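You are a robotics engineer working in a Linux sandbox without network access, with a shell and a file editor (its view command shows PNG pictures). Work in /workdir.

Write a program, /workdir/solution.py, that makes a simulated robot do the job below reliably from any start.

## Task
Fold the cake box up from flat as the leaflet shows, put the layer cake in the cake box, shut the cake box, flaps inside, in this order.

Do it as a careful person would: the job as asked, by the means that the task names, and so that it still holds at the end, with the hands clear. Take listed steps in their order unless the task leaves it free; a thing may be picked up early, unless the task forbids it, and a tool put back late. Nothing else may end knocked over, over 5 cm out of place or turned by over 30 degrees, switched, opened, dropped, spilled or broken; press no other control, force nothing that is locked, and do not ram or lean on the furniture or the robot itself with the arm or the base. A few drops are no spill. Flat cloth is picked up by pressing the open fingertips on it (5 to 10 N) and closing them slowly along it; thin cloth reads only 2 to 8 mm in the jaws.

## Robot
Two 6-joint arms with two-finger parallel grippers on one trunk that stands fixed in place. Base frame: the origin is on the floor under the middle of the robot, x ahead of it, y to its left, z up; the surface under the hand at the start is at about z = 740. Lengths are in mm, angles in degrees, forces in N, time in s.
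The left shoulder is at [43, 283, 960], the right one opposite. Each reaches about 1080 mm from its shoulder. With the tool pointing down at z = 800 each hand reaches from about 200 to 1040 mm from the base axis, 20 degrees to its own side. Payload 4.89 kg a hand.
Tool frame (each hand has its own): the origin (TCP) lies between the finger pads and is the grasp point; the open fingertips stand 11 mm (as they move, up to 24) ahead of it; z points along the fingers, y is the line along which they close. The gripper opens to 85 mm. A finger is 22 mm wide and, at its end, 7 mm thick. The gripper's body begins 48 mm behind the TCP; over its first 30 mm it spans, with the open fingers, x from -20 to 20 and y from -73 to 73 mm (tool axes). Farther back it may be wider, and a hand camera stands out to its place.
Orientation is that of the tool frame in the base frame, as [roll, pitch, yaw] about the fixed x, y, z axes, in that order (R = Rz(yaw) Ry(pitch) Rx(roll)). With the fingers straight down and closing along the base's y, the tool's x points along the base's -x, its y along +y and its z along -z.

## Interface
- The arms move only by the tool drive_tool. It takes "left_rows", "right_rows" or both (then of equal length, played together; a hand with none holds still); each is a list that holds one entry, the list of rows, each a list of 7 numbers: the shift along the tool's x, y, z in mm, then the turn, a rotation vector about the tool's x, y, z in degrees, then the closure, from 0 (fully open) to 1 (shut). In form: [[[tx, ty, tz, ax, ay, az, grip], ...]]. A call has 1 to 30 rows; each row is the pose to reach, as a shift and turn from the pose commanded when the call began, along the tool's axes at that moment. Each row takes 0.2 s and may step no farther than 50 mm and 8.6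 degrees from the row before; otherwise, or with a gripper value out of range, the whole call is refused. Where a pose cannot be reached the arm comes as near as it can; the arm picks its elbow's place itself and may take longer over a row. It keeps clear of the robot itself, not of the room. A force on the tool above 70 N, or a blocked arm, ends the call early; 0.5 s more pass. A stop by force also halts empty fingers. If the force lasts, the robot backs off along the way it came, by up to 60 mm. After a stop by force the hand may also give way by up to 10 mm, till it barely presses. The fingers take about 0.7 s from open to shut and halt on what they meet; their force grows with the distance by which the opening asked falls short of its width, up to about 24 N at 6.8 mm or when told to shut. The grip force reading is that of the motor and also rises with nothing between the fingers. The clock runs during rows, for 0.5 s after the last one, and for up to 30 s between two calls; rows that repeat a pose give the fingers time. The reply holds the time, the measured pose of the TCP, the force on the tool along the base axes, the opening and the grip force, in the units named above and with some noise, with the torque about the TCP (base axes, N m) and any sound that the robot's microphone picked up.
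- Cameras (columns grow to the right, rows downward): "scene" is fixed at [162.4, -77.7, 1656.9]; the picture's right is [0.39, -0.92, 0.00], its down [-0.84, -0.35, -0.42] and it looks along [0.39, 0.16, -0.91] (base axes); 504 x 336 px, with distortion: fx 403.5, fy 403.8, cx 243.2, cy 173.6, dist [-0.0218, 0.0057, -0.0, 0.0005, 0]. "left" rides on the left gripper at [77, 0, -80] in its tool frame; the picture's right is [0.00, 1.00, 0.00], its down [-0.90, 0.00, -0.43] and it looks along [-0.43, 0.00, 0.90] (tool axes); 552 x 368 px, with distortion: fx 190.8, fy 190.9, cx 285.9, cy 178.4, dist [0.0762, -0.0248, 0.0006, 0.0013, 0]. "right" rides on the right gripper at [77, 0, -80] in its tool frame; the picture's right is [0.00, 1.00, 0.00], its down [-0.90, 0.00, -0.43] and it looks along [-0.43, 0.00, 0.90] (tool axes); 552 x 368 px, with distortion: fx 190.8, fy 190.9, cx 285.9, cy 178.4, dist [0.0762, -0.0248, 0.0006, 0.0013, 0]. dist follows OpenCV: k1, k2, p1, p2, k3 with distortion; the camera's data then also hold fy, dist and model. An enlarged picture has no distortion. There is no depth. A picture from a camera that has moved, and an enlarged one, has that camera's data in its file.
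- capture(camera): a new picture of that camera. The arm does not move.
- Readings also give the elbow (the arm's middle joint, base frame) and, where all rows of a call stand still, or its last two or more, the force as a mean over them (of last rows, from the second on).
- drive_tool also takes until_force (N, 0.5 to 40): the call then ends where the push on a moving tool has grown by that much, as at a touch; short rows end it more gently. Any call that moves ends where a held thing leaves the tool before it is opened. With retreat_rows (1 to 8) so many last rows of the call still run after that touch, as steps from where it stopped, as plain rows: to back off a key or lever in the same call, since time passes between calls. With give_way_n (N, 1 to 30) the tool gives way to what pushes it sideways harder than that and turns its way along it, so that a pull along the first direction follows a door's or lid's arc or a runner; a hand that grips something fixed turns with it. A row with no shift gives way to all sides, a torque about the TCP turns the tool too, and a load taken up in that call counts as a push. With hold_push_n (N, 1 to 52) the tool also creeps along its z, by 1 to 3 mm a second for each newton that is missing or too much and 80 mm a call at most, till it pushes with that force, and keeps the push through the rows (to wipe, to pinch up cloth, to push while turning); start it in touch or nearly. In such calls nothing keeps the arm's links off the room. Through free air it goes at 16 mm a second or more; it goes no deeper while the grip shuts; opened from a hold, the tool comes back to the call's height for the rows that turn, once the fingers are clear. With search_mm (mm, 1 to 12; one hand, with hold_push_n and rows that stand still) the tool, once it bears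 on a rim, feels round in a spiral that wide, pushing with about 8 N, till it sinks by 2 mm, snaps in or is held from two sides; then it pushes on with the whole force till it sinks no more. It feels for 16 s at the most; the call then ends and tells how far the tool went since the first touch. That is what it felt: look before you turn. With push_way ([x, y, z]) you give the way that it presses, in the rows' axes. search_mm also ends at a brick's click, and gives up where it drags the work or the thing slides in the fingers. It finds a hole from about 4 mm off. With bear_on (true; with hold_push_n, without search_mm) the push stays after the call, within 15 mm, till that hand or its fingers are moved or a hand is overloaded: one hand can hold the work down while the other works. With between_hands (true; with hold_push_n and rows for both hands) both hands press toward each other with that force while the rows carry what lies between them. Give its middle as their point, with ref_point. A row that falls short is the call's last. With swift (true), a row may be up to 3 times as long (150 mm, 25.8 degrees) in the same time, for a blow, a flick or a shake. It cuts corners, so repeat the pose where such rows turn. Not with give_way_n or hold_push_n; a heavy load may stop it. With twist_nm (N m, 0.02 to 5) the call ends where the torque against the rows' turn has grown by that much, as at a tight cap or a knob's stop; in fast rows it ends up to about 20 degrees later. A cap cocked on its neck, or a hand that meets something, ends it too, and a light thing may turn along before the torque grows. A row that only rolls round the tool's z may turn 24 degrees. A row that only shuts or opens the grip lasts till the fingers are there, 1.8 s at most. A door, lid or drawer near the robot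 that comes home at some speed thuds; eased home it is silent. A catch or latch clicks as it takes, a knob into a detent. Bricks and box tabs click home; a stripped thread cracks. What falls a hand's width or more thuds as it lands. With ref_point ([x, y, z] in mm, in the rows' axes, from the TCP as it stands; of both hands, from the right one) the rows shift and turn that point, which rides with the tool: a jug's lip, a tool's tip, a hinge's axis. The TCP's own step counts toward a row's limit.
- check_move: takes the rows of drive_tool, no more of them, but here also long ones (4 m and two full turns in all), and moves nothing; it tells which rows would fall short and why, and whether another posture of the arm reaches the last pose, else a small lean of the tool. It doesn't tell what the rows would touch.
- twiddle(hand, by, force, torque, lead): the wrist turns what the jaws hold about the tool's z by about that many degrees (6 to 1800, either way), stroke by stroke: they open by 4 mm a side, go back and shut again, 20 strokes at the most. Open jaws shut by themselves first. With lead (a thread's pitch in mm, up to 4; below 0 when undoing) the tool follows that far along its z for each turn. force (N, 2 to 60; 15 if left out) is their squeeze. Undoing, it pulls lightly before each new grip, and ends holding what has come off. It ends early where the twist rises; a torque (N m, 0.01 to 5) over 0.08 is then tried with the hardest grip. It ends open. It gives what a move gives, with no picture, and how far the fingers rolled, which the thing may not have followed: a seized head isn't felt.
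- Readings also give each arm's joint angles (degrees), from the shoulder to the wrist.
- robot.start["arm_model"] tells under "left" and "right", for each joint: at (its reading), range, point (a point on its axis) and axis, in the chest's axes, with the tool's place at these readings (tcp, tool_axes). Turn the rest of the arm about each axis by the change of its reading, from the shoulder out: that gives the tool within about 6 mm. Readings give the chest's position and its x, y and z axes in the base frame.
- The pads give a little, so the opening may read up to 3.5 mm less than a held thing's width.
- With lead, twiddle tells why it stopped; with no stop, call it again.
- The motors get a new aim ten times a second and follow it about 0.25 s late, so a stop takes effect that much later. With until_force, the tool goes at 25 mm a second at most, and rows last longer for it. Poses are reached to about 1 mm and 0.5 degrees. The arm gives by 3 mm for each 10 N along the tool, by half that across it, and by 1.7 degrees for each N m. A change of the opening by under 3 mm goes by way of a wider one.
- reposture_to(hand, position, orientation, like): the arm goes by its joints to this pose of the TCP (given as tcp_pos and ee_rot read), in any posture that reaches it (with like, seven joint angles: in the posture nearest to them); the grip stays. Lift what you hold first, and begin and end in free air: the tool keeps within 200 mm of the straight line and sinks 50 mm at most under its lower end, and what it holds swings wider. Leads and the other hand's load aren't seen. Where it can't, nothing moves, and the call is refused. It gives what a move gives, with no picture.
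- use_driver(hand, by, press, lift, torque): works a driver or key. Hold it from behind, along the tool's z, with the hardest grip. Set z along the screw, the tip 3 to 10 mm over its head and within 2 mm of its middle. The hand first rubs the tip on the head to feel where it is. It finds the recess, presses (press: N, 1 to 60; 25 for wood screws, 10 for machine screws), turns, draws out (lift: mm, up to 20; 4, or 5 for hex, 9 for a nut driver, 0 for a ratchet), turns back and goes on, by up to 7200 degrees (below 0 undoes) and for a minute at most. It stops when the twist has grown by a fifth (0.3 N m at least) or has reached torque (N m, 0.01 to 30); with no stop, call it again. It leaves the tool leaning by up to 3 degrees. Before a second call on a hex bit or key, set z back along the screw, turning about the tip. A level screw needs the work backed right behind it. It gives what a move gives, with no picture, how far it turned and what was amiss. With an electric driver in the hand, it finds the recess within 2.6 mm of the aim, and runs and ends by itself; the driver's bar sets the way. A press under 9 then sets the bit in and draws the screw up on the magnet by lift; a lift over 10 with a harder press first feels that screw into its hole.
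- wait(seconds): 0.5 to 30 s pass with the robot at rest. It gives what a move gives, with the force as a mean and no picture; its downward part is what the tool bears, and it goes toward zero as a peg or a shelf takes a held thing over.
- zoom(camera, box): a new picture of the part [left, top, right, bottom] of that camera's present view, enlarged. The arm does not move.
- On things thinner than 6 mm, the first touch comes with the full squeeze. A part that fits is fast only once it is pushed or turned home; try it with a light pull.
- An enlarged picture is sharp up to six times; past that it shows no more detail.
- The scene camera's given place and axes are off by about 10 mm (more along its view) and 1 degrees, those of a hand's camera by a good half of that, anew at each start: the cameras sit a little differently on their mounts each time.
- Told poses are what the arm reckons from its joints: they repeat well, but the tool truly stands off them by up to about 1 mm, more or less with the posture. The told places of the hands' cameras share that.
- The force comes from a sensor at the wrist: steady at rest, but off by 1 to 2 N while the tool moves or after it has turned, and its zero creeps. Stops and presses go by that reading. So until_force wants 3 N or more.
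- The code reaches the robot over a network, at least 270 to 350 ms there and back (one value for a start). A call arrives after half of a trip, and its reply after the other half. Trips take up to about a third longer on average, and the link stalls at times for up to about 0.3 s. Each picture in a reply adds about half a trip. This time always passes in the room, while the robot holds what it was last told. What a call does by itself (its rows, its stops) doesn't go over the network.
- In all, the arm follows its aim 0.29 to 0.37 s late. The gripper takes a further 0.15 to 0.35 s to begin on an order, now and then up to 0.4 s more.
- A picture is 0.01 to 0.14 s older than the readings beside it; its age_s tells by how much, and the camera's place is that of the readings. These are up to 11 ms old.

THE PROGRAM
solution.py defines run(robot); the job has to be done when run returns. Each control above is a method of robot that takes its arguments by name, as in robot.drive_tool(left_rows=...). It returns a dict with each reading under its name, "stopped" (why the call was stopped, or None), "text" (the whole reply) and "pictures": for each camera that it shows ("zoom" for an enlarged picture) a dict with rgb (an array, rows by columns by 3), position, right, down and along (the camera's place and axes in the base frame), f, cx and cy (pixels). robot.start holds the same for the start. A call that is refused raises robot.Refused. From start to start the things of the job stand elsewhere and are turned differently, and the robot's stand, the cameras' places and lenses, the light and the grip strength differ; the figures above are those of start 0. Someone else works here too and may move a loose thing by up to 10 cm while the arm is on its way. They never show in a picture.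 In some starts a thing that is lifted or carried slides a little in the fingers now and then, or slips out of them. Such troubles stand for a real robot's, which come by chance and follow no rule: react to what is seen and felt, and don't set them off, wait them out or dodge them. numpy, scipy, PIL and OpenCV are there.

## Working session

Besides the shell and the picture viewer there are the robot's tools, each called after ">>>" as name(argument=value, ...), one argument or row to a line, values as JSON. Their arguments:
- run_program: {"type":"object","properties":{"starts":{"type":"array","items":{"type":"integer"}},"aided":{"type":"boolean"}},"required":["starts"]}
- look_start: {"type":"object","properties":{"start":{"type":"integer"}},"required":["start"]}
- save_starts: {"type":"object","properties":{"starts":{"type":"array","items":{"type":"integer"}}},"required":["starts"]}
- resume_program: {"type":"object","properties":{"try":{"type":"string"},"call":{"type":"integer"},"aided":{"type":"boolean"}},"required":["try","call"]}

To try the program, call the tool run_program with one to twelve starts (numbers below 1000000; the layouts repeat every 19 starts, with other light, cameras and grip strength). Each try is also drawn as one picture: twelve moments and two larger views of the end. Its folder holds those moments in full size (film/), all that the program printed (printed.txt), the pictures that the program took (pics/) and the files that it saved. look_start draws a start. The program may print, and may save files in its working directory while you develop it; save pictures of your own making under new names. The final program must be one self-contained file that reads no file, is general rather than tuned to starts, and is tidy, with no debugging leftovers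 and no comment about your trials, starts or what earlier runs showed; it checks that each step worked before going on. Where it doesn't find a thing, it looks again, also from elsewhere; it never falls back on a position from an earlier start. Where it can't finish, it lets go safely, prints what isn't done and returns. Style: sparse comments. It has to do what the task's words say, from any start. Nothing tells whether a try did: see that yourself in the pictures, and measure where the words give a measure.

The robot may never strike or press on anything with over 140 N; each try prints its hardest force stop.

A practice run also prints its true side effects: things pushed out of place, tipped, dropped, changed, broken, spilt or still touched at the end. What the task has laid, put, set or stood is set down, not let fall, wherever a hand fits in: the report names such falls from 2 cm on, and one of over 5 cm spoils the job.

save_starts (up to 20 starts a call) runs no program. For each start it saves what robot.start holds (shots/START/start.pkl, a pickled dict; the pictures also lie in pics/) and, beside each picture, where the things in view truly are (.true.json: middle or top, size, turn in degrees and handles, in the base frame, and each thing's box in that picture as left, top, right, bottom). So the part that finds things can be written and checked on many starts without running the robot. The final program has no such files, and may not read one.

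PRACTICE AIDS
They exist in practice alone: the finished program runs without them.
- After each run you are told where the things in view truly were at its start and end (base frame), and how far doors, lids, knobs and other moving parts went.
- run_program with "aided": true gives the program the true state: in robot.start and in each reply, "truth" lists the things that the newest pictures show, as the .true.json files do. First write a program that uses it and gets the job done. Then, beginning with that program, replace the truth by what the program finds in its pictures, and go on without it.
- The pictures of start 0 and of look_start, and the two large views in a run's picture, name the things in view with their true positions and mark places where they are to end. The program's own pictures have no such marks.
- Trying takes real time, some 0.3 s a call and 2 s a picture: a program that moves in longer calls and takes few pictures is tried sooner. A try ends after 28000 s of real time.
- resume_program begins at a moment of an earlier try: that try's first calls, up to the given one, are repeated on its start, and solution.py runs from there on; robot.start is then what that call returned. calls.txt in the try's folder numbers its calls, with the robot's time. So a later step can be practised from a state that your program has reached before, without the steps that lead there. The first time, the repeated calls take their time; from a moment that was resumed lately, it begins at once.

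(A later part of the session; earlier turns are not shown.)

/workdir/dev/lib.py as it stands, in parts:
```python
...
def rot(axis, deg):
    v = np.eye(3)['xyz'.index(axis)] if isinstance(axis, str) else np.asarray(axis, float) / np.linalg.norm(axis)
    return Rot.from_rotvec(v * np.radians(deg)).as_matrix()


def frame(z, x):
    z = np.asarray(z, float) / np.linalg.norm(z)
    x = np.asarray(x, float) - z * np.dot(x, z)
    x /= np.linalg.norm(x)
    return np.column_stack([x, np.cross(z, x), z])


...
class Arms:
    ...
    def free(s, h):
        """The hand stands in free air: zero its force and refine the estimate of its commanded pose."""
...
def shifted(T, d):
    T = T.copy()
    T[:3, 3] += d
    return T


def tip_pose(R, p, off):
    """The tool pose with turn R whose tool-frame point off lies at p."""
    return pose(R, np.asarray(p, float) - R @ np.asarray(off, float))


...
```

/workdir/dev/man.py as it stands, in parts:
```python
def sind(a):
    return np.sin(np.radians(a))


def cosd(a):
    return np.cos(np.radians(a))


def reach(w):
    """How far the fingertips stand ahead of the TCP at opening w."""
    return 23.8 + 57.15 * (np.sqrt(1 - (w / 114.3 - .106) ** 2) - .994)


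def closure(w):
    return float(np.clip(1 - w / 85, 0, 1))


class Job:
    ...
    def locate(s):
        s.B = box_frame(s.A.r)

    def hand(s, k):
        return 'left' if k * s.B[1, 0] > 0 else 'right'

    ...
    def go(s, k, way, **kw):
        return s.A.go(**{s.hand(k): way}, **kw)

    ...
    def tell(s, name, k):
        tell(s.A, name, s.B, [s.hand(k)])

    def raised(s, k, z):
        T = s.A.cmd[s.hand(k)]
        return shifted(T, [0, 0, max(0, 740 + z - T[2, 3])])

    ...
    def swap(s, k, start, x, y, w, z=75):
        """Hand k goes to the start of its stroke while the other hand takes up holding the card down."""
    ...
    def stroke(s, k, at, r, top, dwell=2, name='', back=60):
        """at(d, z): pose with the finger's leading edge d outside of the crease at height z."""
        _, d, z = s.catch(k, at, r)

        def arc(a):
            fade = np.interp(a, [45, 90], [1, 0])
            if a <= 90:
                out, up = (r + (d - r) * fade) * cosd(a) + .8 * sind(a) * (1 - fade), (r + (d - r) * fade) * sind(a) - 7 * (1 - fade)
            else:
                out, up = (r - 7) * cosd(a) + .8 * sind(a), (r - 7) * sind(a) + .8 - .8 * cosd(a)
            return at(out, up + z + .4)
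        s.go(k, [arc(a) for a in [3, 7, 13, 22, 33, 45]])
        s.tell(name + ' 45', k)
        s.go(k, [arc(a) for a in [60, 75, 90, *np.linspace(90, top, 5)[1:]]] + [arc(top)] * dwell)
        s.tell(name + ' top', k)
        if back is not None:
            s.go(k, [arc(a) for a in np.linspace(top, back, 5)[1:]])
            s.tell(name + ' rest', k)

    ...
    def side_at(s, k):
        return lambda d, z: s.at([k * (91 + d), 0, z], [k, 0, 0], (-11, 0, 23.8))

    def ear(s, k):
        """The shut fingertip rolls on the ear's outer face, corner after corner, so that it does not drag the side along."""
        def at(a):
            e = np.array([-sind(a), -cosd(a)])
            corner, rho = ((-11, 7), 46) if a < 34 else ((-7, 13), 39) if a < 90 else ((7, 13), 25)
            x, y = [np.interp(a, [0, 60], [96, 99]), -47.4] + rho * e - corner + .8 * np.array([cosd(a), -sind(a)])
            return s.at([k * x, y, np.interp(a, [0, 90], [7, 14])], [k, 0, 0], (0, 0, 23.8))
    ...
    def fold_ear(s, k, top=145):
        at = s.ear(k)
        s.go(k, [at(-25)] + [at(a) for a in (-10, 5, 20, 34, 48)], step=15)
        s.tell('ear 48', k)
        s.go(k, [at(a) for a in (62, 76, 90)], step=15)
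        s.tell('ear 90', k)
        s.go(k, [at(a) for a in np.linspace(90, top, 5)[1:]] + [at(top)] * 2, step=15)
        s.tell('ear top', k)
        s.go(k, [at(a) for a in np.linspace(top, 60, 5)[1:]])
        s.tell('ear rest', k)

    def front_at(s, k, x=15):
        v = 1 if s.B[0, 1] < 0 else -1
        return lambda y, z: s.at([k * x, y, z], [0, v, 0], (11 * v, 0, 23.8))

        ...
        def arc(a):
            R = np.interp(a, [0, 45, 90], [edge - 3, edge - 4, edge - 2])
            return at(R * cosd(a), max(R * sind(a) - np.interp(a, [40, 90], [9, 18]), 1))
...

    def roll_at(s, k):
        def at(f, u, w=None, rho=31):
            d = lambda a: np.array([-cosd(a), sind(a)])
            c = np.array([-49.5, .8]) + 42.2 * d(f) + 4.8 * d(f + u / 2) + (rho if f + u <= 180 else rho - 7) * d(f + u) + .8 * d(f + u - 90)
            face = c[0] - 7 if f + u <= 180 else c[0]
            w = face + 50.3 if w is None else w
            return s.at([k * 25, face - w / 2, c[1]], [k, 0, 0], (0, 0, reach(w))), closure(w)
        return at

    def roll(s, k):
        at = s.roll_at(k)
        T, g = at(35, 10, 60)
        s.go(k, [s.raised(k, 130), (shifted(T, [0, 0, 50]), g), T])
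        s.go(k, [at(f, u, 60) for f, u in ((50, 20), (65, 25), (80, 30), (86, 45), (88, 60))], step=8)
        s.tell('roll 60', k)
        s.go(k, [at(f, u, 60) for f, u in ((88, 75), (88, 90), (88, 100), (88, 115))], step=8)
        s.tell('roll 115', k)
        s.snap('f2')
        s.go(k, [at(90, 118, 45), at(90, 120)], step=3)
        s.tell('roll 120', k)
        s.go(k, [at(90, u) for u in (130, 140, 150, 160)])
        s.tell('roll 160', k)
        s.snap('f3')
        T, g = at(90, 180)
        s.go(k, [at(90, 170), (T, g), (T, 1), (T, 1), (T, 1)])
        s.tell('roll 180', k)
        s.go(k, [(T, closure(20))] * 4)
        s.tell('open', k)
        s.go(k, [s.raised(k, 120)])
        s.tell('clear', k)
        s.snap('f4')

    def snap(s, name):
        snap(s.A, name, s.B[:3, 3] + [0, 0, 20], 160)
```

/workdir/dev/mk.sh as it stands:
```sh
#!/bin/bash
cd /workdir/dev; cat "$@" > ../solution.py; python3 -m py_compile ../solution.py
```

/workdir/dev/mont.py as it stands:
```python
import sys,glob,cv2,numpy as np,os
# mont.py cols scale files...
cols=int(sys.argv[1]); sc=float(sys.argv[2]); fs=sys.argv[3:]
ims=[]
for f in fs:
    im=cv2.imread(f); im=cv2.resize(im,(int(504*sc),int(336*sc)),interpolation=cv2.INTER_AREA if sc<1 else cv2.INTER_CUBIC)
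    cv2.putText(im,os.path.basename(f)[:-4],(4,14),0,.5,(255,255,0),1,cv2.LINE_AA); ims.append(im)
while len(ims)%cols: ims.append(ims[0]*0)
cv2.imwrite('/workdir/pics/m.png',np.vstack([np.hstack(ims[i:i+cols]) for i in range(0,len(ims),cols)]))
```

>>> resume_program(
  try="014_start18",
  call=27,
  aided=true,
)

```text
start 18: the program ran to its end; ended at 100 s after 25 calls; force stops 0; side effects: cake box is still touched; cake box inner is still touched; picture: runs/016_start18/film.png
truly, at the start (base frame, mm): cake box middle [515.0, 159.0, 741.0], turned 94.0 degrees; layer cake middle [536.0, -103.0, 767.0], turned 105.0 degrees; cake box inside top [514.0, 159.0, 742.0], turned 94.0 degrees; cake board middle [536.0, -103.0, 746.0], turned 101.0 degrees; cake box left side middle [524.0, 47.0, 741.0], turned to -0.0 degrees (shut 90.0, open 0.0); cake box left front ear middle [598.0, 53.0, 741.0], turned to -0.0 degrees (shut 90.0, open 0.0); cake box right front ear middle [580.0, 276.0, 741.0], turned to -0.0 degrees (shut 90.0, open 0.0); cake box right side middle [506.0, 271.0, 741.0], turned to -0.0 degrees (shut 90.0, open 0.0); cake box left lid wing middle [383.0, 46.0, 741.0], turned to 0.0 degrees (shut 90.0, open 0.0); box leaflet middle [830.0, 229.0, 873.0], turned -84.0 degrees; cake box front wall middle [586.0, 164.0, 741.0], turned to -0.0 degrees (shut 90.0, open 0.0); cake box wall top middle [609.0, 166.0, 741.0], turned to -0.0 degrees (shut 90.0, open 0.0); cake box inner wall middle [632.0, 168.0, 741.0], turned to -0.0 degrees (shut 90.0, open 0.0); cake box back wall middle [445.0, 153.0, 741.0], turned to 0.0 degrees (shut 90.0, open 0.0); cake box right lid wing middle [367.0, 250.0, 741.0], turned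 to 0.0 degrees (shut 90.0, open 0.0); cake box lid middle [378.0, 148.0, 741.0], turned to 0.0 degrees (shut 90.0, open 0.0)
truly, at the end (base frame, mm): cake box middle [500.0, 156.0, 741.0], turned 99.0 degrees; layer cake middle [536.0, -103.0, 767.0], turned 105.0 degrees; cake box inside top [499.0, 156.0, 742.0], turned 99.0 degrees; cake box right front ear middle [540.0, 238.0, 771.0], turned to 80.3 degrees (shut 90.0, open 0.0); cake box inner wall middle [566.0, 166.0, 786.0], turned to 81.6 degrees (shut 90.0, open 0.0); cake box wall top middle [581.0, 168.0, 772.0], turned to 18.7 degrees (shut 90.0, open 0.0); cake box left side middle [515.0, 57.0, 760.0], turned to 66.4 degrees (shut 90.0, open 0.0); cake box left front ear middle [563.0, 90.0, 771.0], turned to 79.4 degrees (shut 90.0, open 0.0); cake box front wall middle [564.0, 166.0, 755.0], turned to 42.5 degrees (shut 90.0, open 0.0); cake box back wall middle [430.0, 145.0, 741.0], turned to 0.2 degrees (shut 90.0, open 0.0); cake box right side middle [485.0, 254.0, 760.0], turned to 65.5 degrees (shut 90.0, open 0.0); cake box lid middle [364.0, 135.0, 741.0], turned to 0.1 degrees (shut 90.0, open 0.0); cake box left lid wing middle [377.0, 33.0, 741.0], turned to 0.2 degrees (shut 90.0, open 0.0); cake box right lid wing middle [346.0, 236.0, 741.0], turned to -0.0 degrees (shut 90.0, open 0.0); cake box lid flap middle [302.0, 125.0, 741.0], turned to -0.0 degrees (shut 90.0, open 0.0); cake board middle [536.0, -103.0, 746.0], turned 101.0 degrees
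truly, parts that move: cake box left side turns from 90 (shut) to 0 (open) degrees: -0 at the start, -0 to 66.4 on the way, 66.4 at the end; cake box left front ear turns from 90 (shut) to 0 (open) degrees: -0 at the start, -0 to 79.4 on the way, 79.4 at the end; cake box right front ear turns from 90 (shut) to 0 (open) degrees: -0 at the start, -0 to 80.3 on the way, 80.3 at the end; cake box right side turns from 90 (shut) to 0 (open) degrees: -0 at the start, -0 to 65.5 on the way, 65.5 at the end; cake box left lid wing turns from 90 (shut) to 0 (open) degrees: 0 at the start, 0 to 0.2 on the way, 0.2 at the end; cake box front wall turns from 90 (shut) to 0 (open) degrees: -0 at the start, -0.3 to 42.6 on the way, 42.5 at the end; cake box wall top turns from 90 (shut) to 0 (open) degrees: -0 at the start, -0 to 24.6 on the way, 18.7 at the end; cake box inner wall turns from 90 (shut) to 0 (open) degrees: -0 at the start, -0 to 107.8 on the way, 81.6 at the end
   short by 3.5 right []
  > f0 box 516,159,741 y94 t0 LS=66 RS=65 LE=78 RE=78
   catch z -1.6 d 44.4 at [45.9 -0.1] push 6.3 fz 0.4
hook 45 t=74 l p[52.8 -136.2 55.3] f[1.5 -6.4 2.5] box 516,158,741 y95 t0 LS=66 RS=65 LE=78 RE=78 WT=24 IW=20
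hook top t=76 l p[52.2 -78.7 56.5] f[1.6 -6.4 2.8] box 516,158,741 y95 t0 LS=66 RS=65 LE=78 RE=78 WT=25 IW=108
hook rest t=78 l p[52.1 -125.3 59.4] f[-0.3 0.3 0.0] box 516,158,741 y95 t0 LS=66 RS=65 LE=78 RE=78 WT=10 IW=56
  > f1 box 516,158,741 y95 t0 LS=66 RS=65 LE=78 RE=78 WT=10 IW=56
pre t=83 l p[52.1 -111.5 32.3] f[-0.3 0.0 -0.1] box 505,157,741 y96 t0 LS=66 RS=65 LE=78 RE=78 WT=10 IW=57
   catch z 0.7 d 34.8 at [37.6 4.9] push 1.9 fz 10.9
front 45 t=96 l p[52.2 -86.6 50.3] f[0.1 -6.4 1.2] box 505,157,741 y96 t0 LS=66 RS=65 LE=78 RE=78 FW=26 WT=17 IW=76
front top t=98 l p[52.9 -64.9 63.8] f[2.4 -9.9 6.1] box 500,156,741 y99 t0 LS=66 RS=66 LE=79 RE=80 FW=43 WT=19 IW=82
  > f2 box 500,156,741 y99 t0 LS=66 RS=66 LE=79 RE=80 FW=42 WT=19 IW=82
```

```bash
cd /workdir && ls runs/002_start12/pics | head -40; cat runs/002_start12/solution.py | tail -30; cat geom.py | head -60; ls shots/12 shots/12/pics; python3 -c "
import json
t=json.load(open('shots/12/pics/000_scene.true.json'))
for k in (t['things'] if isinstance(t,dict) and 'things' in t else t): print(k)"
```

```text
000_left.json
000_left.png
000_right.json
000_right.png
000_scene.json
000_scene.png
001_zoom.json
001_zoom.png
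002_zoom.json
002_zoom.png
003_zoom.json
003_zoom.png
004_zoom.json
004_zoom.png
005_zoom.json
005_zoom.png
006_zoom.json
006_zoom.png
007_zoom.json
007_zoom.png
008_zoom.json
008_zoom.png
009_zoom.json
009_zoom.png
010_zoom.json
010_zoom.png
012_zoom.json
012_zoom.png
013_zoom.json
013_zoom.png
import cv2, numpy as np
def run(robot):
    def z(name, box, cam='scene'):
        r=robot.zoom(camera=cam, box=box)
        p=r['pictures']['zoom']
        print(name,{k:(v if k!='rgb' else v.shape) for k,v in p.items()})
        cv2.imwrite(name+'.png', p['rgb'][:,:,::-1])
    z('leaf',[100,0,310,140])
    z('l1',[115,22,175,62])
    z('l2',[150,22,225,72])
    z('l3',[215,28,300,85])
    z('l4',[115,58,200,115])
    z('l5',[160,58,245,115])
    z('l6',[120,85,290,140])
    z('blank',[60,150,290,310])
    z('b1',[100,150,240,243])
    z('b2',[105,155,175,202])
    z('b3',[165,155,235,202])
    z('cake',[250,165,355,240])
import json,numpy as np,collections
acc=collections.defaultdict(list)
for s in range(19):
    T={}
    for c in ['scene','left','right']:
        for t in json.load(open(f'shots/{s}/pics/000_{c}.true.json'))['things']: T[t['name']]=t
    b=T['cake box']; a=np.radians(b['yaw']); R=np.array([[np.cos(a),-np.sin(a),0],[np.sin(a),np.cos(a),0],[0,0,1]])
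    c=np.array(b['centre']); c[2]=740
    for n,t in T.items():
        if n.startswith('cake box '):
            for k in ['centre','pivot','top']:
                if k in t: acc[n,k].append(R.T@(np.array(t[k])-c))
            if 'handles' in t: acc[n,'h'].append(R.T@(np.array(t['handles'][0])-c))
            if 'axis' in t: acc[n,'axis'].append(R.T@np.array(t['axis']))
for k in sorted(acc): print(k,len(acc[k]),np.round(np.mean(acc[k],0),2),np.round(np.std(acc[k],0),1))
shots/12:
pics
start.pkl

shots/12/pics:
000_left.json
000_left.png
000_left.true.json
000_right.json
000_right.png
000_right.true.json
000_scene.json
000_scene.png
000_scene.true.json
{'name': 'cake box', 'centre': [392.0, 143.0, 741.0], 'size': [182.0, 99.0, 2.0], 'yaw': 102.0, 'tilt': 0, 'foot_top_z': [740.0, 742.0], 'box': [137, 190, 212, 232]}
{'name': 'layer cake', 'centre': [456.0, -172.0, 767.0], 'size': [140.0, 52.0, 30.0], 'yaw': -87.0, 'tilt': 0, 'foot_top_z': [752.0, 782.0], 'box': [274, 189, 332, 217]}
{'name': 'cake box inside', 'top': [391.0, 143.0, 742.0], 'size': [156.0, 66.0], 'yaw': 102.0}
{'name': 'cake box right front ear', 'centre': [442.0, 268.0, 741.0], 'handles': [[463.0, 268.0, 741.0]], 'moves': 'turns', 'axis': [0.21, -0.98, 0.0], 'pivot': [415.0, 263.0, 741.0], 'now': -0.0, 'shut_open': [90.0, 0.0], 'box': [124, 174, 139, 196]}
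{'name': 'cake board', 'centre': [456.0, -172.0, 746.0], 'size': [200.0, 130.0, 12.0], 'yaw': -91.0, 'tilt': 0, 'foot_top_z': [740.0, 752.0], 'box': [258, 174, 344, 237]}
{'name': 'cake box right side', 'centre': [369.0, 252.0, 741.0], 'moves': 'turns', 'axis': [0.98, 0.21, 0.0], 'pivot': [373.0, 232.0, 741.0], 'now': -0.0, 'shut_open': [90.0, 0.0], 'box': [121, 195, 139, 232]}
{'name': 'cake box inner wall', 'centre': [507.0, 167.0, 741.0], 'handles': [[519.0, 170.0, 741.0]], 'moves': 'turns', 'axis': [0.21, -0.98, 0.0], 'pivot': [487.0, 163.0, 741.0], 'now': -0.0, 'shut_open': [90.0, 0.0], 'box': [141, 158, 209, 176]}
{'name': 'cake box wall top', 'centre': [484.0, 163.0, 741.0], 'moves': 'turns', 'axis': [0.21, -0.98, 0.0], 'pivot': [482.0, 162.0, 741.0], 'now': -0.0, 'shut_open': [90.0, 0.0], 'box': [141, 173, 209, 178]}
{'name': 'cake box front wall', 'centre': [462.0, 158.0, 741.0], 'moves': 'turns', 'axis': [0.21, -0.98, 0.0], 'pivot': [441.0, 153.0, 741.0], 'now': -0.0, 'shut_open': [90.0, 0.0], 'box': [139, 174, 211, 194]}
{'name': 'box leaflet', 'centre': [732.0, 113.0, 873.0], 'size': [420.0, 193.0, 265.0], 'yaw': -87.0, 'tilt': 0, 'foot_top_z': [740.0, 1005.0], 'box': [114, 6, 299, 134]}
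```

View /workdir/runs/002_start12/blank.png

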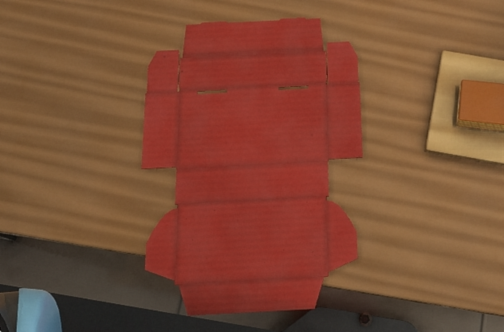

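```bash
cd /workdir && cat runs/002_start12/pics/010_zoom.json; cat > dev/rect.py <<'E'
import json,cv2,numpy as np,sys
from scipy.spatial.transform import Rotation as Rot
def load(f):
    j=json.load(open(f+'.json')); j['rgb']=cv2.imread(f+'.png'); return j
def rect(p,c,yaw,x0,x1,y0,y1,s,z=741.5):
    xs=np.arange(x0,x1,1/s); ys=np.arange(y1,y0,-1/s)
    X,Y=np.meshgrid(xs,ys); a=np.radians(yaw)
    P=np.stack([c[0]+X*np.cos(a)-Y*np.sin(a),c[1]+X*np.sin(a)+Y*np.cos(a),X*0+z],-1)-p['position']
    d=P@p['along']
    return cv2.remap(p['rgb'],(p['cx']+p['f']*(P@p['right'])/d).astype('f4'),(p['cy']+p['f']*(P@p['down'])/d).astype('f4'),cv2.INTER_CUBIC)
E
python3 - <<'E'
import sys; sys.path.insert(0,'dev')
from rect import *
import glob
for f in sorted(glob.glob('runs/002_start12/pics/*zoom.json')):
    j=json.load(open(f)); print(f,{k:j[k] for k in j if k in('f','cx','cy','box','width')})
E
```

```text
{"position": [155.4, -75.6, 1748.2], "right": [0.1552, -0.9879, 0.0], "down": [-0.9286, -0.1459, -0.3411], "along": [0.337, 0.0529, -0.94], "f": 2817.6, "cx": 979.8, "cy": 131.2, "age_s": 0.049}runs/002_start12/pics/001_zoom.json {'f': 941.5, 'cx': 342.7, 'cy': 410.6}
runs/002_start12/pics/002_zoom.json {'f': 3277.4, 'cx': 1059.7, 'cy': 1246.3}
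runs/002_start12/pics/003_zoom.json {'f': 2632.9, 'cx': 619.9, 'cy': 1000.2}
runs/002_start12/pics/004_zoom.json {'f': 2317.4, 'cx': 169.0, 'cy': 844.5}
runs/002_start12/pics/005_zoom.json {'f': 2314.0, 'cx': 749.0, 'cy': 670.3}
runs/002_start12/pics/006_zoom.json {'f': 2320.9, 'cx': 488.8, 'cy': 671.3}
runs/002_start12/pics/007_zoom.json {'f': 1182.9, 'cx': 365.4, 'cy': 346.6}
runs/002_start12/pics/008_zoom.json {'f': 825.4, 'cx': 393.8, 'cy': 48.7}
runs/002_start12/pics/009_zoom.json {'f': 1424.2, 'cx': 513.4, 'cy': 84.0}
runs/002_start12/pics/010_zoom.json {'f': 2817.6, 'cx': 979.8, 'cy': 131.2}
runs/002_start12/pics/012_zoom.json {'f': 2827.7, 'cx': 557.6, 'cy': 131.0}
runs/002_start12/pics/013_zoom.json {'f': 1770.1, 'cx': -10.7, 'cy': 37.8}
```

```bash
cd /workdir && python3 - <<'E'
s=open('dev/man.py').read()
a=s.index("    def roll_at("); b=s.index("    def snap(")
s=s[:a]+'''    def roll_at(s, k):
        def at(f, u, w=None, rho=32):
            d = lambda a: np.array([-cosd(a), sind(a)])
            top = np.interp(u, [85, 160, 180], [12, 25, 80])
            c = np.array([-49.5, .8]) + 42.2 * d(f) + 4.8 * d(f + top) + (rho if f + u <= 180 else rho - 7) * d(f + u) + .8 * d(f + u - 90)
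            face = c[0] - 7 if f + u <= 180 else c[0]
            w = face + 50.3 if w is None else w
            return s.at([k * 20, face - w / 2, c[1]], [k, 0, 0], (0, 0, reach(w))), closure(w)
        return at

    def roll(s, k):
        at = s.roll_at(k)
        T, g = at(40, 75, 50)
        s.go(k, [s.raised(k, 120), (shifted(T, [0, 0, 30]), g), T])
        s.A.free(s.hand(k))
        s.tell('roll 0', k)
        s.go(k, [at(f, u, 50) for f, u in ((48, 84), (58, 92), (66, 100), (72, 107))], step=6)
        s.tell('roll 107', k)
        s.snap('r1')
        s.go(k, [at(f, u, 50) for f, u in ((75, 113), (79, 120), (82, 126))], step=5)
        s.tell('roll 126', k)
        s.go(k, [at(84, 128, 42), at(86, 130, 34), at(88, 134, 27), at(90, 138)], step=2)
        s.tell('roll 138', k)
        s.snap('r2')
        s.go(k, [at(90, u) for u in (143, 148, 154, 160, 160)], step=2)
        s.tell('roll 160', k)
        T, g = at(90, 180)
        s.go(k, [at(90, 166), at(90, 173), (T, g), (T, g), (T, g)])
        s.tell('roll 180', k)
        s.go(k, [(T, 1)] * 3)
        s.tell('shut', k)
        s.snap('r3')
        s.go(k, [(T, closure(16))] * 4)
        s.tell('open', k)
        s.snap('r4')

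'''+s[b:]
s=s.replace("        s.tell(name + ' 45', k)\n","").replace("        s.go(k, [arc(a) for a in [3, 7, 13, 22, 33, 45]])\n        s.go(k, [arc(a) for a in [60,","        s.go(k, [arc(a) for a in [3, 7, 13, 22, 33, 45, 60,")
s=s.replace("        s.tell('ear 48', k)\n","").replace("        s.tell('ear 90', k)\n","")
open('dev/man.py','w').write(s)
open('dev/e8.py','w').write('''
def run(robot):
    J = Job(robot); A = J.A
    k = -1 if J.hand(-1) == 'left' else 1
    J.swap(k, (J.side_at(k)(47, 0), 1), 55, 0, 56)
    J.stroke(k, J.side_at(k), 42, 172, name='side')
    J.snap('s1')
    J.swap(-k, (J.side_at(-k)(47, 0), 1), 55, 0, 56)
    J.stroke(-k, J.side_at(-k), 42, 160, name='side')
    J.go(-k, [J.side_at(-k)(35, 30), J.ear(-k)(-25)])
    J.fold_ear(-k)
    J.swap(k, (J.ear(k)(-25), 1), 50, 55, 50)
    J.fold_ear(k)
    J.snap('s2')
    J.locate()
    f = J.front_at(k)
    J.go(k, [J.raised(k, 100), f(-143, 70), f(-143, 8)])
    A.free(J.hand(k))
    J.stroke(k, lambda d, z: f(-96.5 - d, z), 41, 158, name='hook')
    J.go(k, [f(-120, 8), f(-104, 4)])
    J.stroke(k, lambda d, z: f(-49.5 - d, z), 47.5, 90, name='front', back=40)
    J.snap('s3')
    J.roll(k)
''')
open('dev/e9.py','w').write('''
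def run(robot):
    J = Job(robot); A = J.A
    cam = np.array([77, 0, -80.])
    R = rot('z', 0) @ frame([0.43, 0, -0.9], [1, 0, 0])
    for name, y in (('a', -70), ('b', 50), ('c', 150)):
        k = -1 if J.hand(-1) == 'left' else 1
        Rt = frame([-0.43 * -k, 0, -0.9], [k, 0, 0])
        A.go(left=(J.B @ tip_pose(Rt, [k * 60, y, 250], cam), 0), right=A.cmd['right'])
        robot.capture(camera='left')
        robot.zoom(camera='left', box=[156, 98, 416, 271])
        robot.zoom(camera='left', box=[216, 90, 356, 183])
''')
E
dev/mk.sh lib.py man.py e8.py
```

```text
(no output)
```

>>> run_program(
  starts=[18],
  aided=true,
)

```text
start 18: the program ran to its end; ended at 113 s after 55 calls; force stops 0; side effects: cake box is still touched; cake box inner is still touched; cake box back is still touched; picture: runs/017_start18/film.png
truly, at the start (base frame, mm): cake box middle [515.0, 159.0, 741.0], turned 94.0 degrees; layer cake middle [536.0, -103.0, 767.0], turned 105.0 degrees; cake box inside top [514.0, 159.0, 742.0], turned 94.0 degrees; cake board middle [536.0, -103.0, 746.0], turned 101.0 degrees; cake box left side middle [524.0, 47.0, 741.0], turned to -0.0 degrees (shut 90.0, open 0.0); cake box left front ear middle [598.0, 53.0, 741.0], turned to -0.0 degrees (shut 90.0, open 0.0); cake box right front ear middle [580.0, 276.0, 741.0], turned to -0.0 degrees (shut 90.0, open 0.0); cake box right side middle [506.0, 271.0, 741.0], turned to -0.0 degrees (shut 90.0, open 0.0); cake box left lid wing middle [383.0, 46.0, 741.0], turned to 0.0 degrees (shut 90.0, open 0.0); box leaflet middle [830.0, 229.0, 873.0], turned -84.0 degrees; cake box front wall middle [586.0, 164.0, 741.0], turned to -0.0 degrees (shut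 90.0, open 0.0); cake box wall top middle [609.0, 166.0, 741.0], turned to -0.0 degrees (shut 90.0, open 0.0); cake box inner wall middle [632.0, 168.0, 741.0], turned to -0.0 degrees (shut 90.0, open 0.0); cake box back wall middle [445.0, 153.0, 741.0], turned to 0.0 degrees (shut 90.0, open 0.0); cake box right lid wing middle [367.0, 250.0, 741.0], turned to 0.0 degrees (shut 90.0, open 0.0); cake box lid middle [378.0, 148.0, 741.0], turned to 0.0 degrees (shut 90.0, open 0.0)
truly, at the end (base frame, mm): cake box middle [515.0, 157.0, 741.0], turned 94.0 degrees; layer cake middle [536.0, -103.0, 767.0], turned 105.0 degrees; cake box inside top [514.0, 157.0, 742.0], turned 94.0 degrees; cake box wall top middle [563.0, 161.0, 785.0], turned to 41.4 degrees (shut 90.0, open 0.0); cake box inner wall middle [556.0, 160.0, 767.0], turned to 123.6 degrees (shut 90.0, open 0.0); cake box front wall middle [565.0, 161.0, 762.0], turned to 89.8 degrees (shut 90.0, open 0.0); cake box back wall middle [445.0, 152.0, 741.0], turned to -0.0 degrees (shut 90.0, open 0.0); cake box left side middle [522.0, 66.0, 762.0], turned to 88.8 degrees (shut 90.0, open 0.0); cake box left front ear middle [567.0, 97.0, 762.0], turned to 89.6 degrees (shut 90.0, open 0.0); cake box right side middle [508.0, 250.0, 762.0], turned to 85.7 degrees (shut 90.0, open 0.0); cake box right front ear middle [575.0, 271.0, 760.0], turned to -36.8 degrees (shut 90.0, open 0.0); cake box lid middle [378.0, 147.0, 741.0], turned to 0.5 degrees (shut 90.0, open 0.0); cake box left lid wing middle [383.0, 44.0, 741.0], turned to 0.3 degrees (shut 90.0, open 0.0); cake box lid flap middle [315.0, 142.0, 742.0], turned to -0.0 degrees (shut 90.0, open 0.0); cake box right lid wing middle [367.0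, 249.0, 741.0], turned to 0.0 degrees (shut 90.0, open 0.0); cake board middle [536.0, -103.0, 746.0], turned 101.0 degrees
truly, parts that move: cake box left side turns from 90 (shut) to 0 (open) degrees: -0 at the start, -0 to 157.4 on the way, 88.8 at the end; cake box left front ear turns from 90 (shut) to 0 (open) degrees: -0 at the start, -51.8 to 155.8 on the way, 89.6 at the end; cake box right front ear turns from 90 (shut) to 0 (open) degrees: -0 at the start, -75.2 to -0 on the way, -36.8 at the end; cake box right side turns from 90 (shut) to 0 (open) degrees: -0 at the start, -0 to 164.5 on the way, 85.7 at the end; cake box left lid wing turns from 90 (shut) to 0 (open) degrees: 0 at the start, 0 to 0.3 on the way, 0.3 at the end; cake box front wall turns from 90 (shut) to 0 (open) degrees: -0 at the start, -0.2 to 90.7 on the way, 89.8 at the end; cake box wall top turns from 90 (shut) to 0 (open) degrees: -0 at the start, -0.3 to 51.9 on the way, 41.4 at the end; cake box inner wall turns from 90 (shut) to 0 (open) degrees: -0 at the start, -0 to 143.4 on the way, 123.6 at the end
0 LS=70 RS=86 LE=82 RE=-37
   stop: stopped in row 3 (left hand): the held thing left the tool; the comman
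ear top t=54 l p[76.4 -38.0 31.0] f[-0.0 1.4 -16.5] box 514,156,741 y94 t0 LS=70 RS=86 LE=81 RE=-37
ear rest t=56 l p[72.5 -78.4 28.9] f[-0.2 1.5 -15.4] box 514,156,741 y94 t0 LS=70 RS=86 LE=81 RE=-37
  > s2 box 514,156,741 y94 t0 LS=70 RS=86 LE=81 RE=-37
   short by 7.3 left []
   catch z -0.6 d 37.6 at [39.7 -0.3] push 6.8 fz 1.3
hook top t=70 l p[15.2 -76.2 38.5] f[0.4 -1.0 1.2] box 514,157,741 y95 t0 LS=70 RS=86 LE=81 RE=-37 FW=0 WT=16 IW=143
hook rest t=72 l p[15.5 -127.1 54.8] f[-0.0 -0.3 0.0] box 514,157,741 y95 t0 LS=70 RS=86 LE=81 RE=-37 WT=6 IW=75
   catch z 0.9 d 42.9 at [46.4 3.2] push 9.5 fz 2.6
front top t=84 l p[15.5 -63.5 71.6] f[2.1 -3.8 13.7] box 513,157,741 y95 t0 LS=76 RS=86 LE=119 RE=-37 FW=80 WT=10 IW=86
front rest t=86 l p[16.0 -95.1 54.9] f[1.7 -3.8 3.1] box 513,157,741 y95 t0 LS=76 RS=86 LE=81 RE=-37 FW=36 WT=8 IW=90
  > s3 box 513,157,741 y95 t0 LS=76 RS=86 LE=81 RE=-37 FW=36 WT=8 IW=90
roll 0 t=90 l p[20.4 -103.6 81.9] f[0.0 0.0 0.0] w50.4 box 513,157,741 y95 t0 LS=76 RS=86 LE=81 RE=-37 FW=39 WT=6 IW=75
roll 107 t=93 l p[20.4 -63.0 69.0] f[0.7 -0.2 1.4] w50.4 box 513,157,741 y95 t0 LS=83 RS=86 LE=95 RE=-37 FW=63 WT=9 IW=101
  > r1 box 513,157,741 y95 t0 LS=83 RS=86 LE=95 RE=-37 FW=63 WT=9 IW=101
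roll 126 t=95 l p[20.1 -57.1 61.6] f[1.8 3.8 11.9] w52.0 box 513,157,741 y95 t0 LS=90 RS=86 LE=93 RE=-37 FW=64 WT=10 IW=109
   stop: stopped in row 10 (left hand): the held thing left the tool; the comma
roll 138 t=101 l p[19.3 -40.6 55.0] f[0.2 -0.0 1.7] w20.4 box 513,157,741 y95 t0 LS=88 RS=86 LE=89 RE=-37 FW=87 WT=10 IW=124
  > r2 box 513,157,741 y95 t0 LS=88 RS=86 LE=89 RE=-37 FW=87 WT=10 IW=124
   stop: stopped in row 5 (left hand): the held thing left the tool; the comman
roll 160 t=106 l p[19.7 -44.1 49.6] f[-0.5 2.8 3.3] w12.8 box 514,157,741 y95 t0 LS=88 RS=86 LE=90 RE=-37 FW=90 WT=24 IW=134
roll 180 t=108 l p[19.6 -47.9 44.3] f[-0.9 2.8 3.1] w6.0 box 515,157,741 y94 t0 LS=89 RS=86 LE=90 RE=-37 FW=91 WT=51 IW=128 LID=0
shut t=110 l p[19.6 -47.9 44.3] f[0.5 -0.1 2.4] w6.0 box 515,157,741 y94 t0 LS=89 RS=86 LE=90 RE=-37 FW=91 WT=52 IW=127 LID=0
  > r3 box 515,157,741 y94 t0 LS=89 RS=86 LE=90 RE=-37 FW=91 WT=52 IW=127 LID=0
open t=112 l p[20.0 -47.1 43.3] f[-1.1 2.0 1.2] w16.0 box 515,157,741 y94 t0 LS=89 RS=86 LE=90 RE=-37 FW=90 WT=41 IW=124 LID=0
  > r4 box 515,157,741 y94 t0 LS=89 RS=86 LE=90 RE=-37 FW=90 WT=41 IW=124 LID=0
```

```bash
cd /workdir && head -30 runs/017_start18/printed.txt; d=runs/017_start18; python3 dev/mont.py 3 1.2 $d/s1.png $d/s2.png $d/s3.png $d/r1.png $d/r2.png $d/r4.png
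```

```text
   catch z -0.6 d 38.6 at [41.0 0.0] push 6.9 fz 2.6
side top t=15 l p[68.5 -0.1 34.1] f[6.5 2.3 11.7] box 515,158,741 y94 t0 RS=164 RE=-75
side rest t=17 l p[121.3 -0.2 55.8] f[-0.6 0.9 -0.9] box 515,158,741 y94 t0 RS=86 RE=-37
  > s1 box 515,158,741 y94 t0 RS=86 RE=-37
   catch z -0.1 d 39.8 at [42.5 0.3] push 8.4 fz 4.8
side top t=29 r p[-70.5 0.0 38.9] f[-4.7 1.3 5.4] box 516,159,741 y94 t0 LS=157 RS=86 LE=-52 RE=-37
side rest t=31 r p[-122.7 0.2 57.0] f[0.8 0.4 0.0] box 516,159,741 y94 t0 LS=83 RS=86 LE=-30 RE=-37
ear top t=39 r p[-77.3 -40.2 37.3] f[0.7 -1.1 0.5] box 516,159,741 y94 t0 LS=71 RS=86 LE=156 RE=-37
ear rest t=41 r p[-72.7 -81.1 35.2] f[0.2 0.8 0.1] box 516,159,741 y94 t0 LS=70 RS=86 LE=82 RE=-37
   stop: stopped in row 3 (left hand): the held thing left the tool; the comman
ear top t=54 l p[76.4 -38.0 31.0] f[-0.0 1.4 -16.5] box 514,156,741 y94 t0 LS=70 RS=86 LE=81 RE=-37
ear rest t=56 l p[72.5 -78.4 28.9] f[-0.2 1.5 -15.4] box 514,156,741 y94 t0 LS=70 RS=86 LE=81 RE=-37
  > s2 box 514,156,741 y94 t0 LS=70 RS=86 LE=81 RE=-37
   short by 7.3 left []
   catch z -0.6 d 37.6 at [39.7 -0.3] push 6.8 fz 1.3
hook top t=70 l p[15.2 -76.2 38.5] f[0.4 -1.0 1.2] box 514,157,741 y95 t0 LS=70 RS=86 LE=81 RE=-37 FW=0 WT=16 IW=143
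hook rest t=72 l p[15.5 -127.1 54.8] f[-0.0 -0.3 0.0] box 514,157,741 y95 t0 LS=70 RS=86 LE=81 RE=-37 WT=6 IW=75
   catch z 0.9 d 42.9 at [46.4 3.2] push 9.5 fz 2.6
front top t=84 l p[15.5 -63.5 71.6] f[2.1 -3.8 13.7] box 513,157,741 y95 t0 LS=76 RS=86 LE=119 RE=-37 FW=80 WT=10 IW=86
front rest t=86 l p[16.0 -95.1 54.9] f[1.7 -3.8 3.1] box 513,157,741 y95 t0 LS=76 RS=86 LE=81 RE=-37 FW=36 WT=8 IW=90
  > s3 box 513,157,741 y95 t0 LS=76 RS=86 LE=81 RE=-37 FW=36 WT=8 IW=90
roll 0 t=90 l p[20.4 -103.6 81.9] f[0.0 0.0 0.0] w50.4 box 513,157,741 y95 t0 LS=76 RS=86 LE=81 RE=-37 FW=39 WT=6 IW=75
roll 107 t=93 l p[20.4 -63.0 69.0] f[0.7 -0.2 1.4] w50.4 box 513,157,741 y95 t0 LS=83 RS=86 LE=95 RE=-37 FW=63 WT=9 IW=101
  > r1 box 513,157,741 y95 t0 LS=83 RS=86 LE=95 RE=-37 FW=63 WT=9 IW=101
roll 126 t=95 l p[20.1 -57.1 61.6] f[1.8 3.8 11.9] w52.0 box 513,157,741 y95 t0 LS=90 RS=86 LE=93 RE=-37 FW=64 WT=10 IW=109
   stop: stopped in row 10 (left hand): the held thing left the tool; the comma
roll 138 t=101 l p[19.3 -40.6 55.0] f[0.2 -0.0 1.7] w20.4 box 513,157,741 y95 t0 LS=88 RS=86 LE=89 RE=-37 FW=87 WT=10 IW=124
  > r2 box 513,157,741 y95 t0 LS=88 RS=86 LE=89 RE=-37 FW=87 WT=10 IW=124
   stop: stopped in row 5 (left hand): the held thing left the tool; the comman
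roll 160 t=106 l p[19.7 -44.1 49.6] f[-0.5 2.8 3.3] w12.8 box 514,157,741 y95 t0 LS=88 RS=86 LE=90 RE=-37 FW=90 WT=24 IW=134
```

View /workdir/pics/m.png

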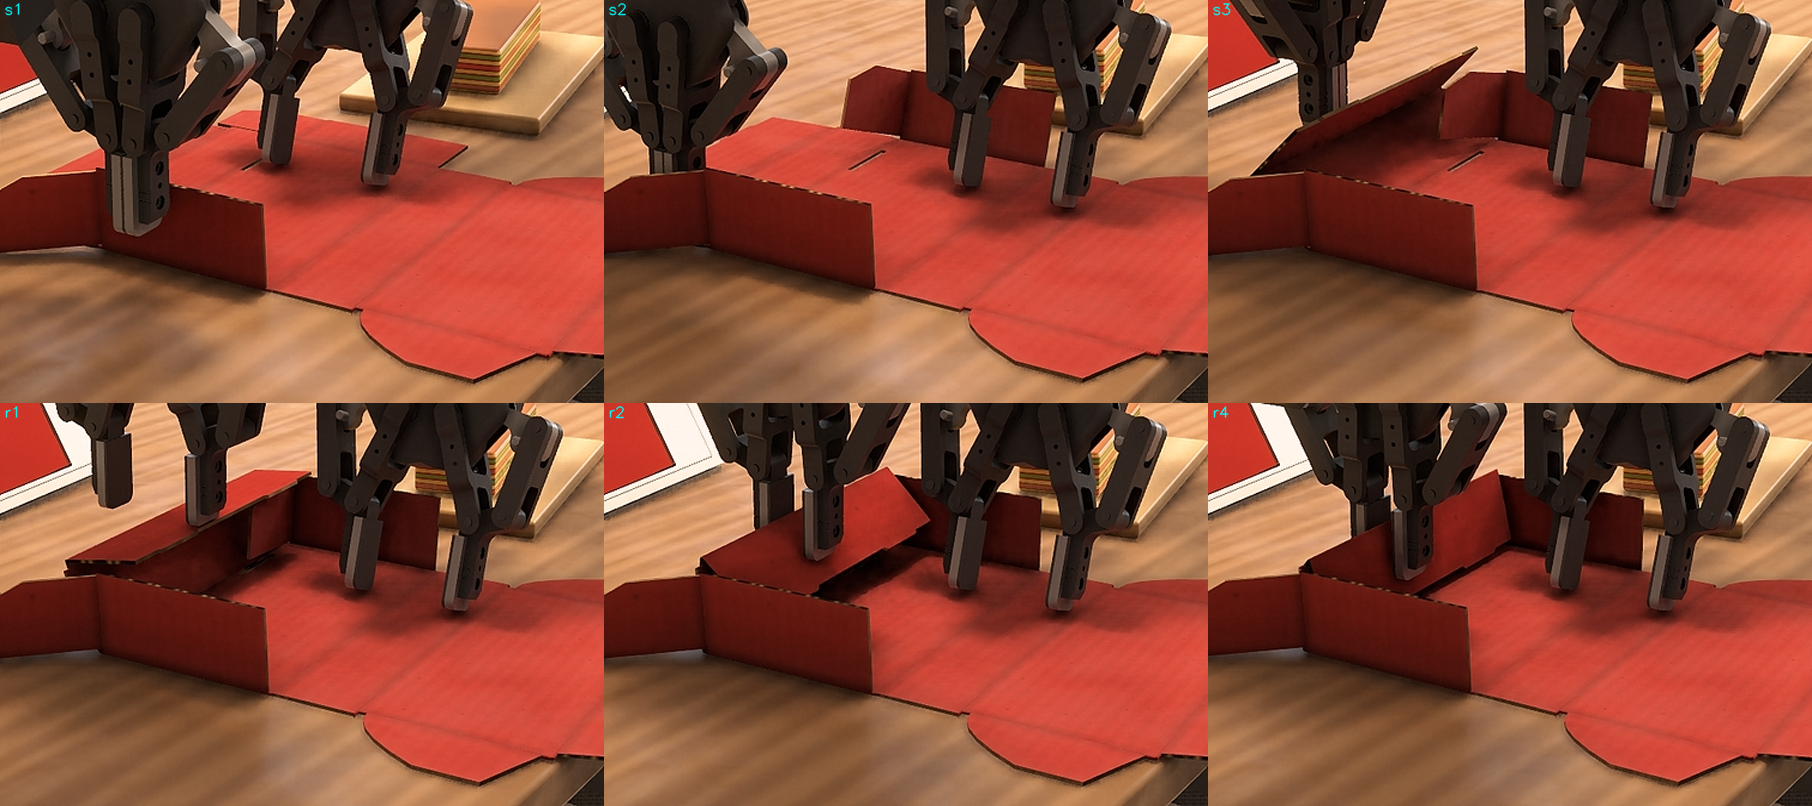

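```bash
cd /workdir && python3 - <<'E'
s=open('dev/man.py').read()
a=s.index("    def roll_at("); b=s.index("    def snap(")
s=s[:a]+'''    def roll_at(s, k):
        def at(f, u, lean, slack=0, dz=0):
            d = lambda a: np.array([-cosd(a), sind(a)])
            foot, n = np.array([-49.5, .8]), d(180 - lean)
            ridge = foot + 42.2 * d(f) + 4.8 * d(f + np.interp(u, [85, 160, 180], [8, 25, 55]))
            c = ridge + 25 * d(f + u) + (.8 + 7 * max(0, sind(180 - f - u - lean))) * d(f + u - 90)
            w = max(((c - foot) @ d(f + 90) + .8) / (n @ d(f + 90)), (c - ridge) @ n + .8, (c - foot - 42.2 * d(f)) @ n + .8) + slack
            w = max(w, 0)
            return s.at([k * 20, c[0], c[1] + dz], [k, 0, 0], (0, -k * w / 2, reach(w)), (0, -lean)), closure(w)
        return at

    def roll(s, k):
        at = s.roll_at(k)
        T, g = at(28, 75, 20, 22)
        s.go(k, [s.raised(k, 120), (shifted(T, [0, 0, 30]), g), T])
        s.A.free(s.hand(k))
        s.go(k, [at(f, u, 20, sl) for f, u, sl in ((38, 82, 20), (48, 88, 17), (56, 96, 14), (62, 105, 10), (64, 108, 5), (66, 108, 0))], step=6)
        s.tell('roll 108', k)
        s.go(k, [at(f, u, 20) for f, u in ((72, 108), (78, 108), (84, 109), (89, 112))], step=5)
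        s.tell('roll 112', k)
        s.snap('r1')
        s.go(k, [at(90, u, l) for u, l in ((120, 18), (130, 15), (140, 11), (150, 7), (160, 3), (170, 0), (180, 0))], step=2)
        s.tell('roll 180', k)
        T, g = at(90, 180, 0)
        s.go(k, [(T, 1)] * 3)
        s.tell('shut', k)
        s.snap('r2')
        for dz in (2, 4, 6, 9, 12):
            s.go(k, [(shifted(T, [0, 0, -dz]), 1)] * 2)
            s.tell(f'down {dz}', k)
        s.go(k, [(shifted(T, [0, 0, -12]), closure(16))] * 4)
        s.tell('open', k)
        s.snap('r4')

'''+s[b:]
s=s.replace("np.interp(a, [0, 60], [96, 99])","94").replace("[at(-25)] + [at(a) for a in (-10, 5, 20, 34, 48)]","[at(a) for a in (-55, -40, -25, -10, 5, 20, 34, 48)]")
s=s.replace('''step=15)
        s.go(k, [at(a) for a in (62, 76, 90)], step=15)
        s.go(k, [at(a) for a in np''','''step=15)
        s.tell('ear 48', k)
        s.go(k, [at(a) for a in (62, 76, 90)] + [at(a) for a in np''')
open('dev/man.py','w').write(s)
s=open('dev/e8.py').read()
s=s.replace('42, 172','42, 160').replace('(-25)','(-55)').replace("J.side_at(-k)(35, 30), ","J.side_at(-k)(50, 25), ").replace("47.5, 90, name='front', back=40)","47.5, 75, name='front', back=None)\n    J.go(k, [f(-110, 50)])\n    J.tell('front rest', k)").replace("    J.snap('s1')\n","")
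open('dev/e8.py','w').write(s)
s=open('dev/man.py').read()
s=s.replace("[3, 7, 13, 22, 33, 45, 60, 75, 90, *np.linspace(90, top, 5)[1:]]","[3, 7, 13, 22, 33, 45, *np.linspace(45, top, int(np.ceil((top - 45) / 15)) + 1)[1:]]")
open('dev/man.py','w').write(s)
E
dev/mk.sh lib.py man.py e8.py; grep -n "def stroke" -A22 solution.py
```

```text
280:    def stroke(s, k, at, r, top, dwell=2, name='', back=60):
281-        """at(d, z): pose with the finger's leading edge d outside of the crease at height z."""
282-        _, d, z = s.catch(k, at, r)
283-
284-        def arc(a):
285-            fade = np.interp(a, [45, 90], [1, 0])
286-            if a <= 90:
287-                out, up = (r + (d - r) * fade) * cosd(a) + .8 * sind(a) * (1 - fade), (r + (d - r) * fade) * sind(a) - 7 * (1 - fade)
288-            else:
289-                out, up = (r - 7) * cosd(a) + .8 * sind(a), (r - 7) * sind(a) + .8 - .8 * cosd(a)
290-            return at(out, up + z + .4)
291-        s.go(k, [arc(a) for a in [3, 7, 13, 22, 33, 45, *np.linspace(45, top, int(np.ceil((top - 45) / 15)) + 1)[1:]]] + [arc(top)] * dwell)
292-        s.tell(name + ' top', k)
293-        if back is not None:
294-            s.go(k, [arc(a) for a in np.linspace(top, back, 5)[1:]])
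295-            s.tell(name + ' rest', k)
296-
297-    def bear(s, k):
298-        T = s.A.cmd[s.hand(k)]
299-        s.go(k, [T] * 4, hold_push_n=15, bear_on=True, push_way=[float(v) for v in -T[2, :3]])
300-
301-    def side_at(s, k):
302-        return lambda d, z: s.at([k * (91 + d), 0, z], [k, 0, 0], (-11, 0, 23.8))
```

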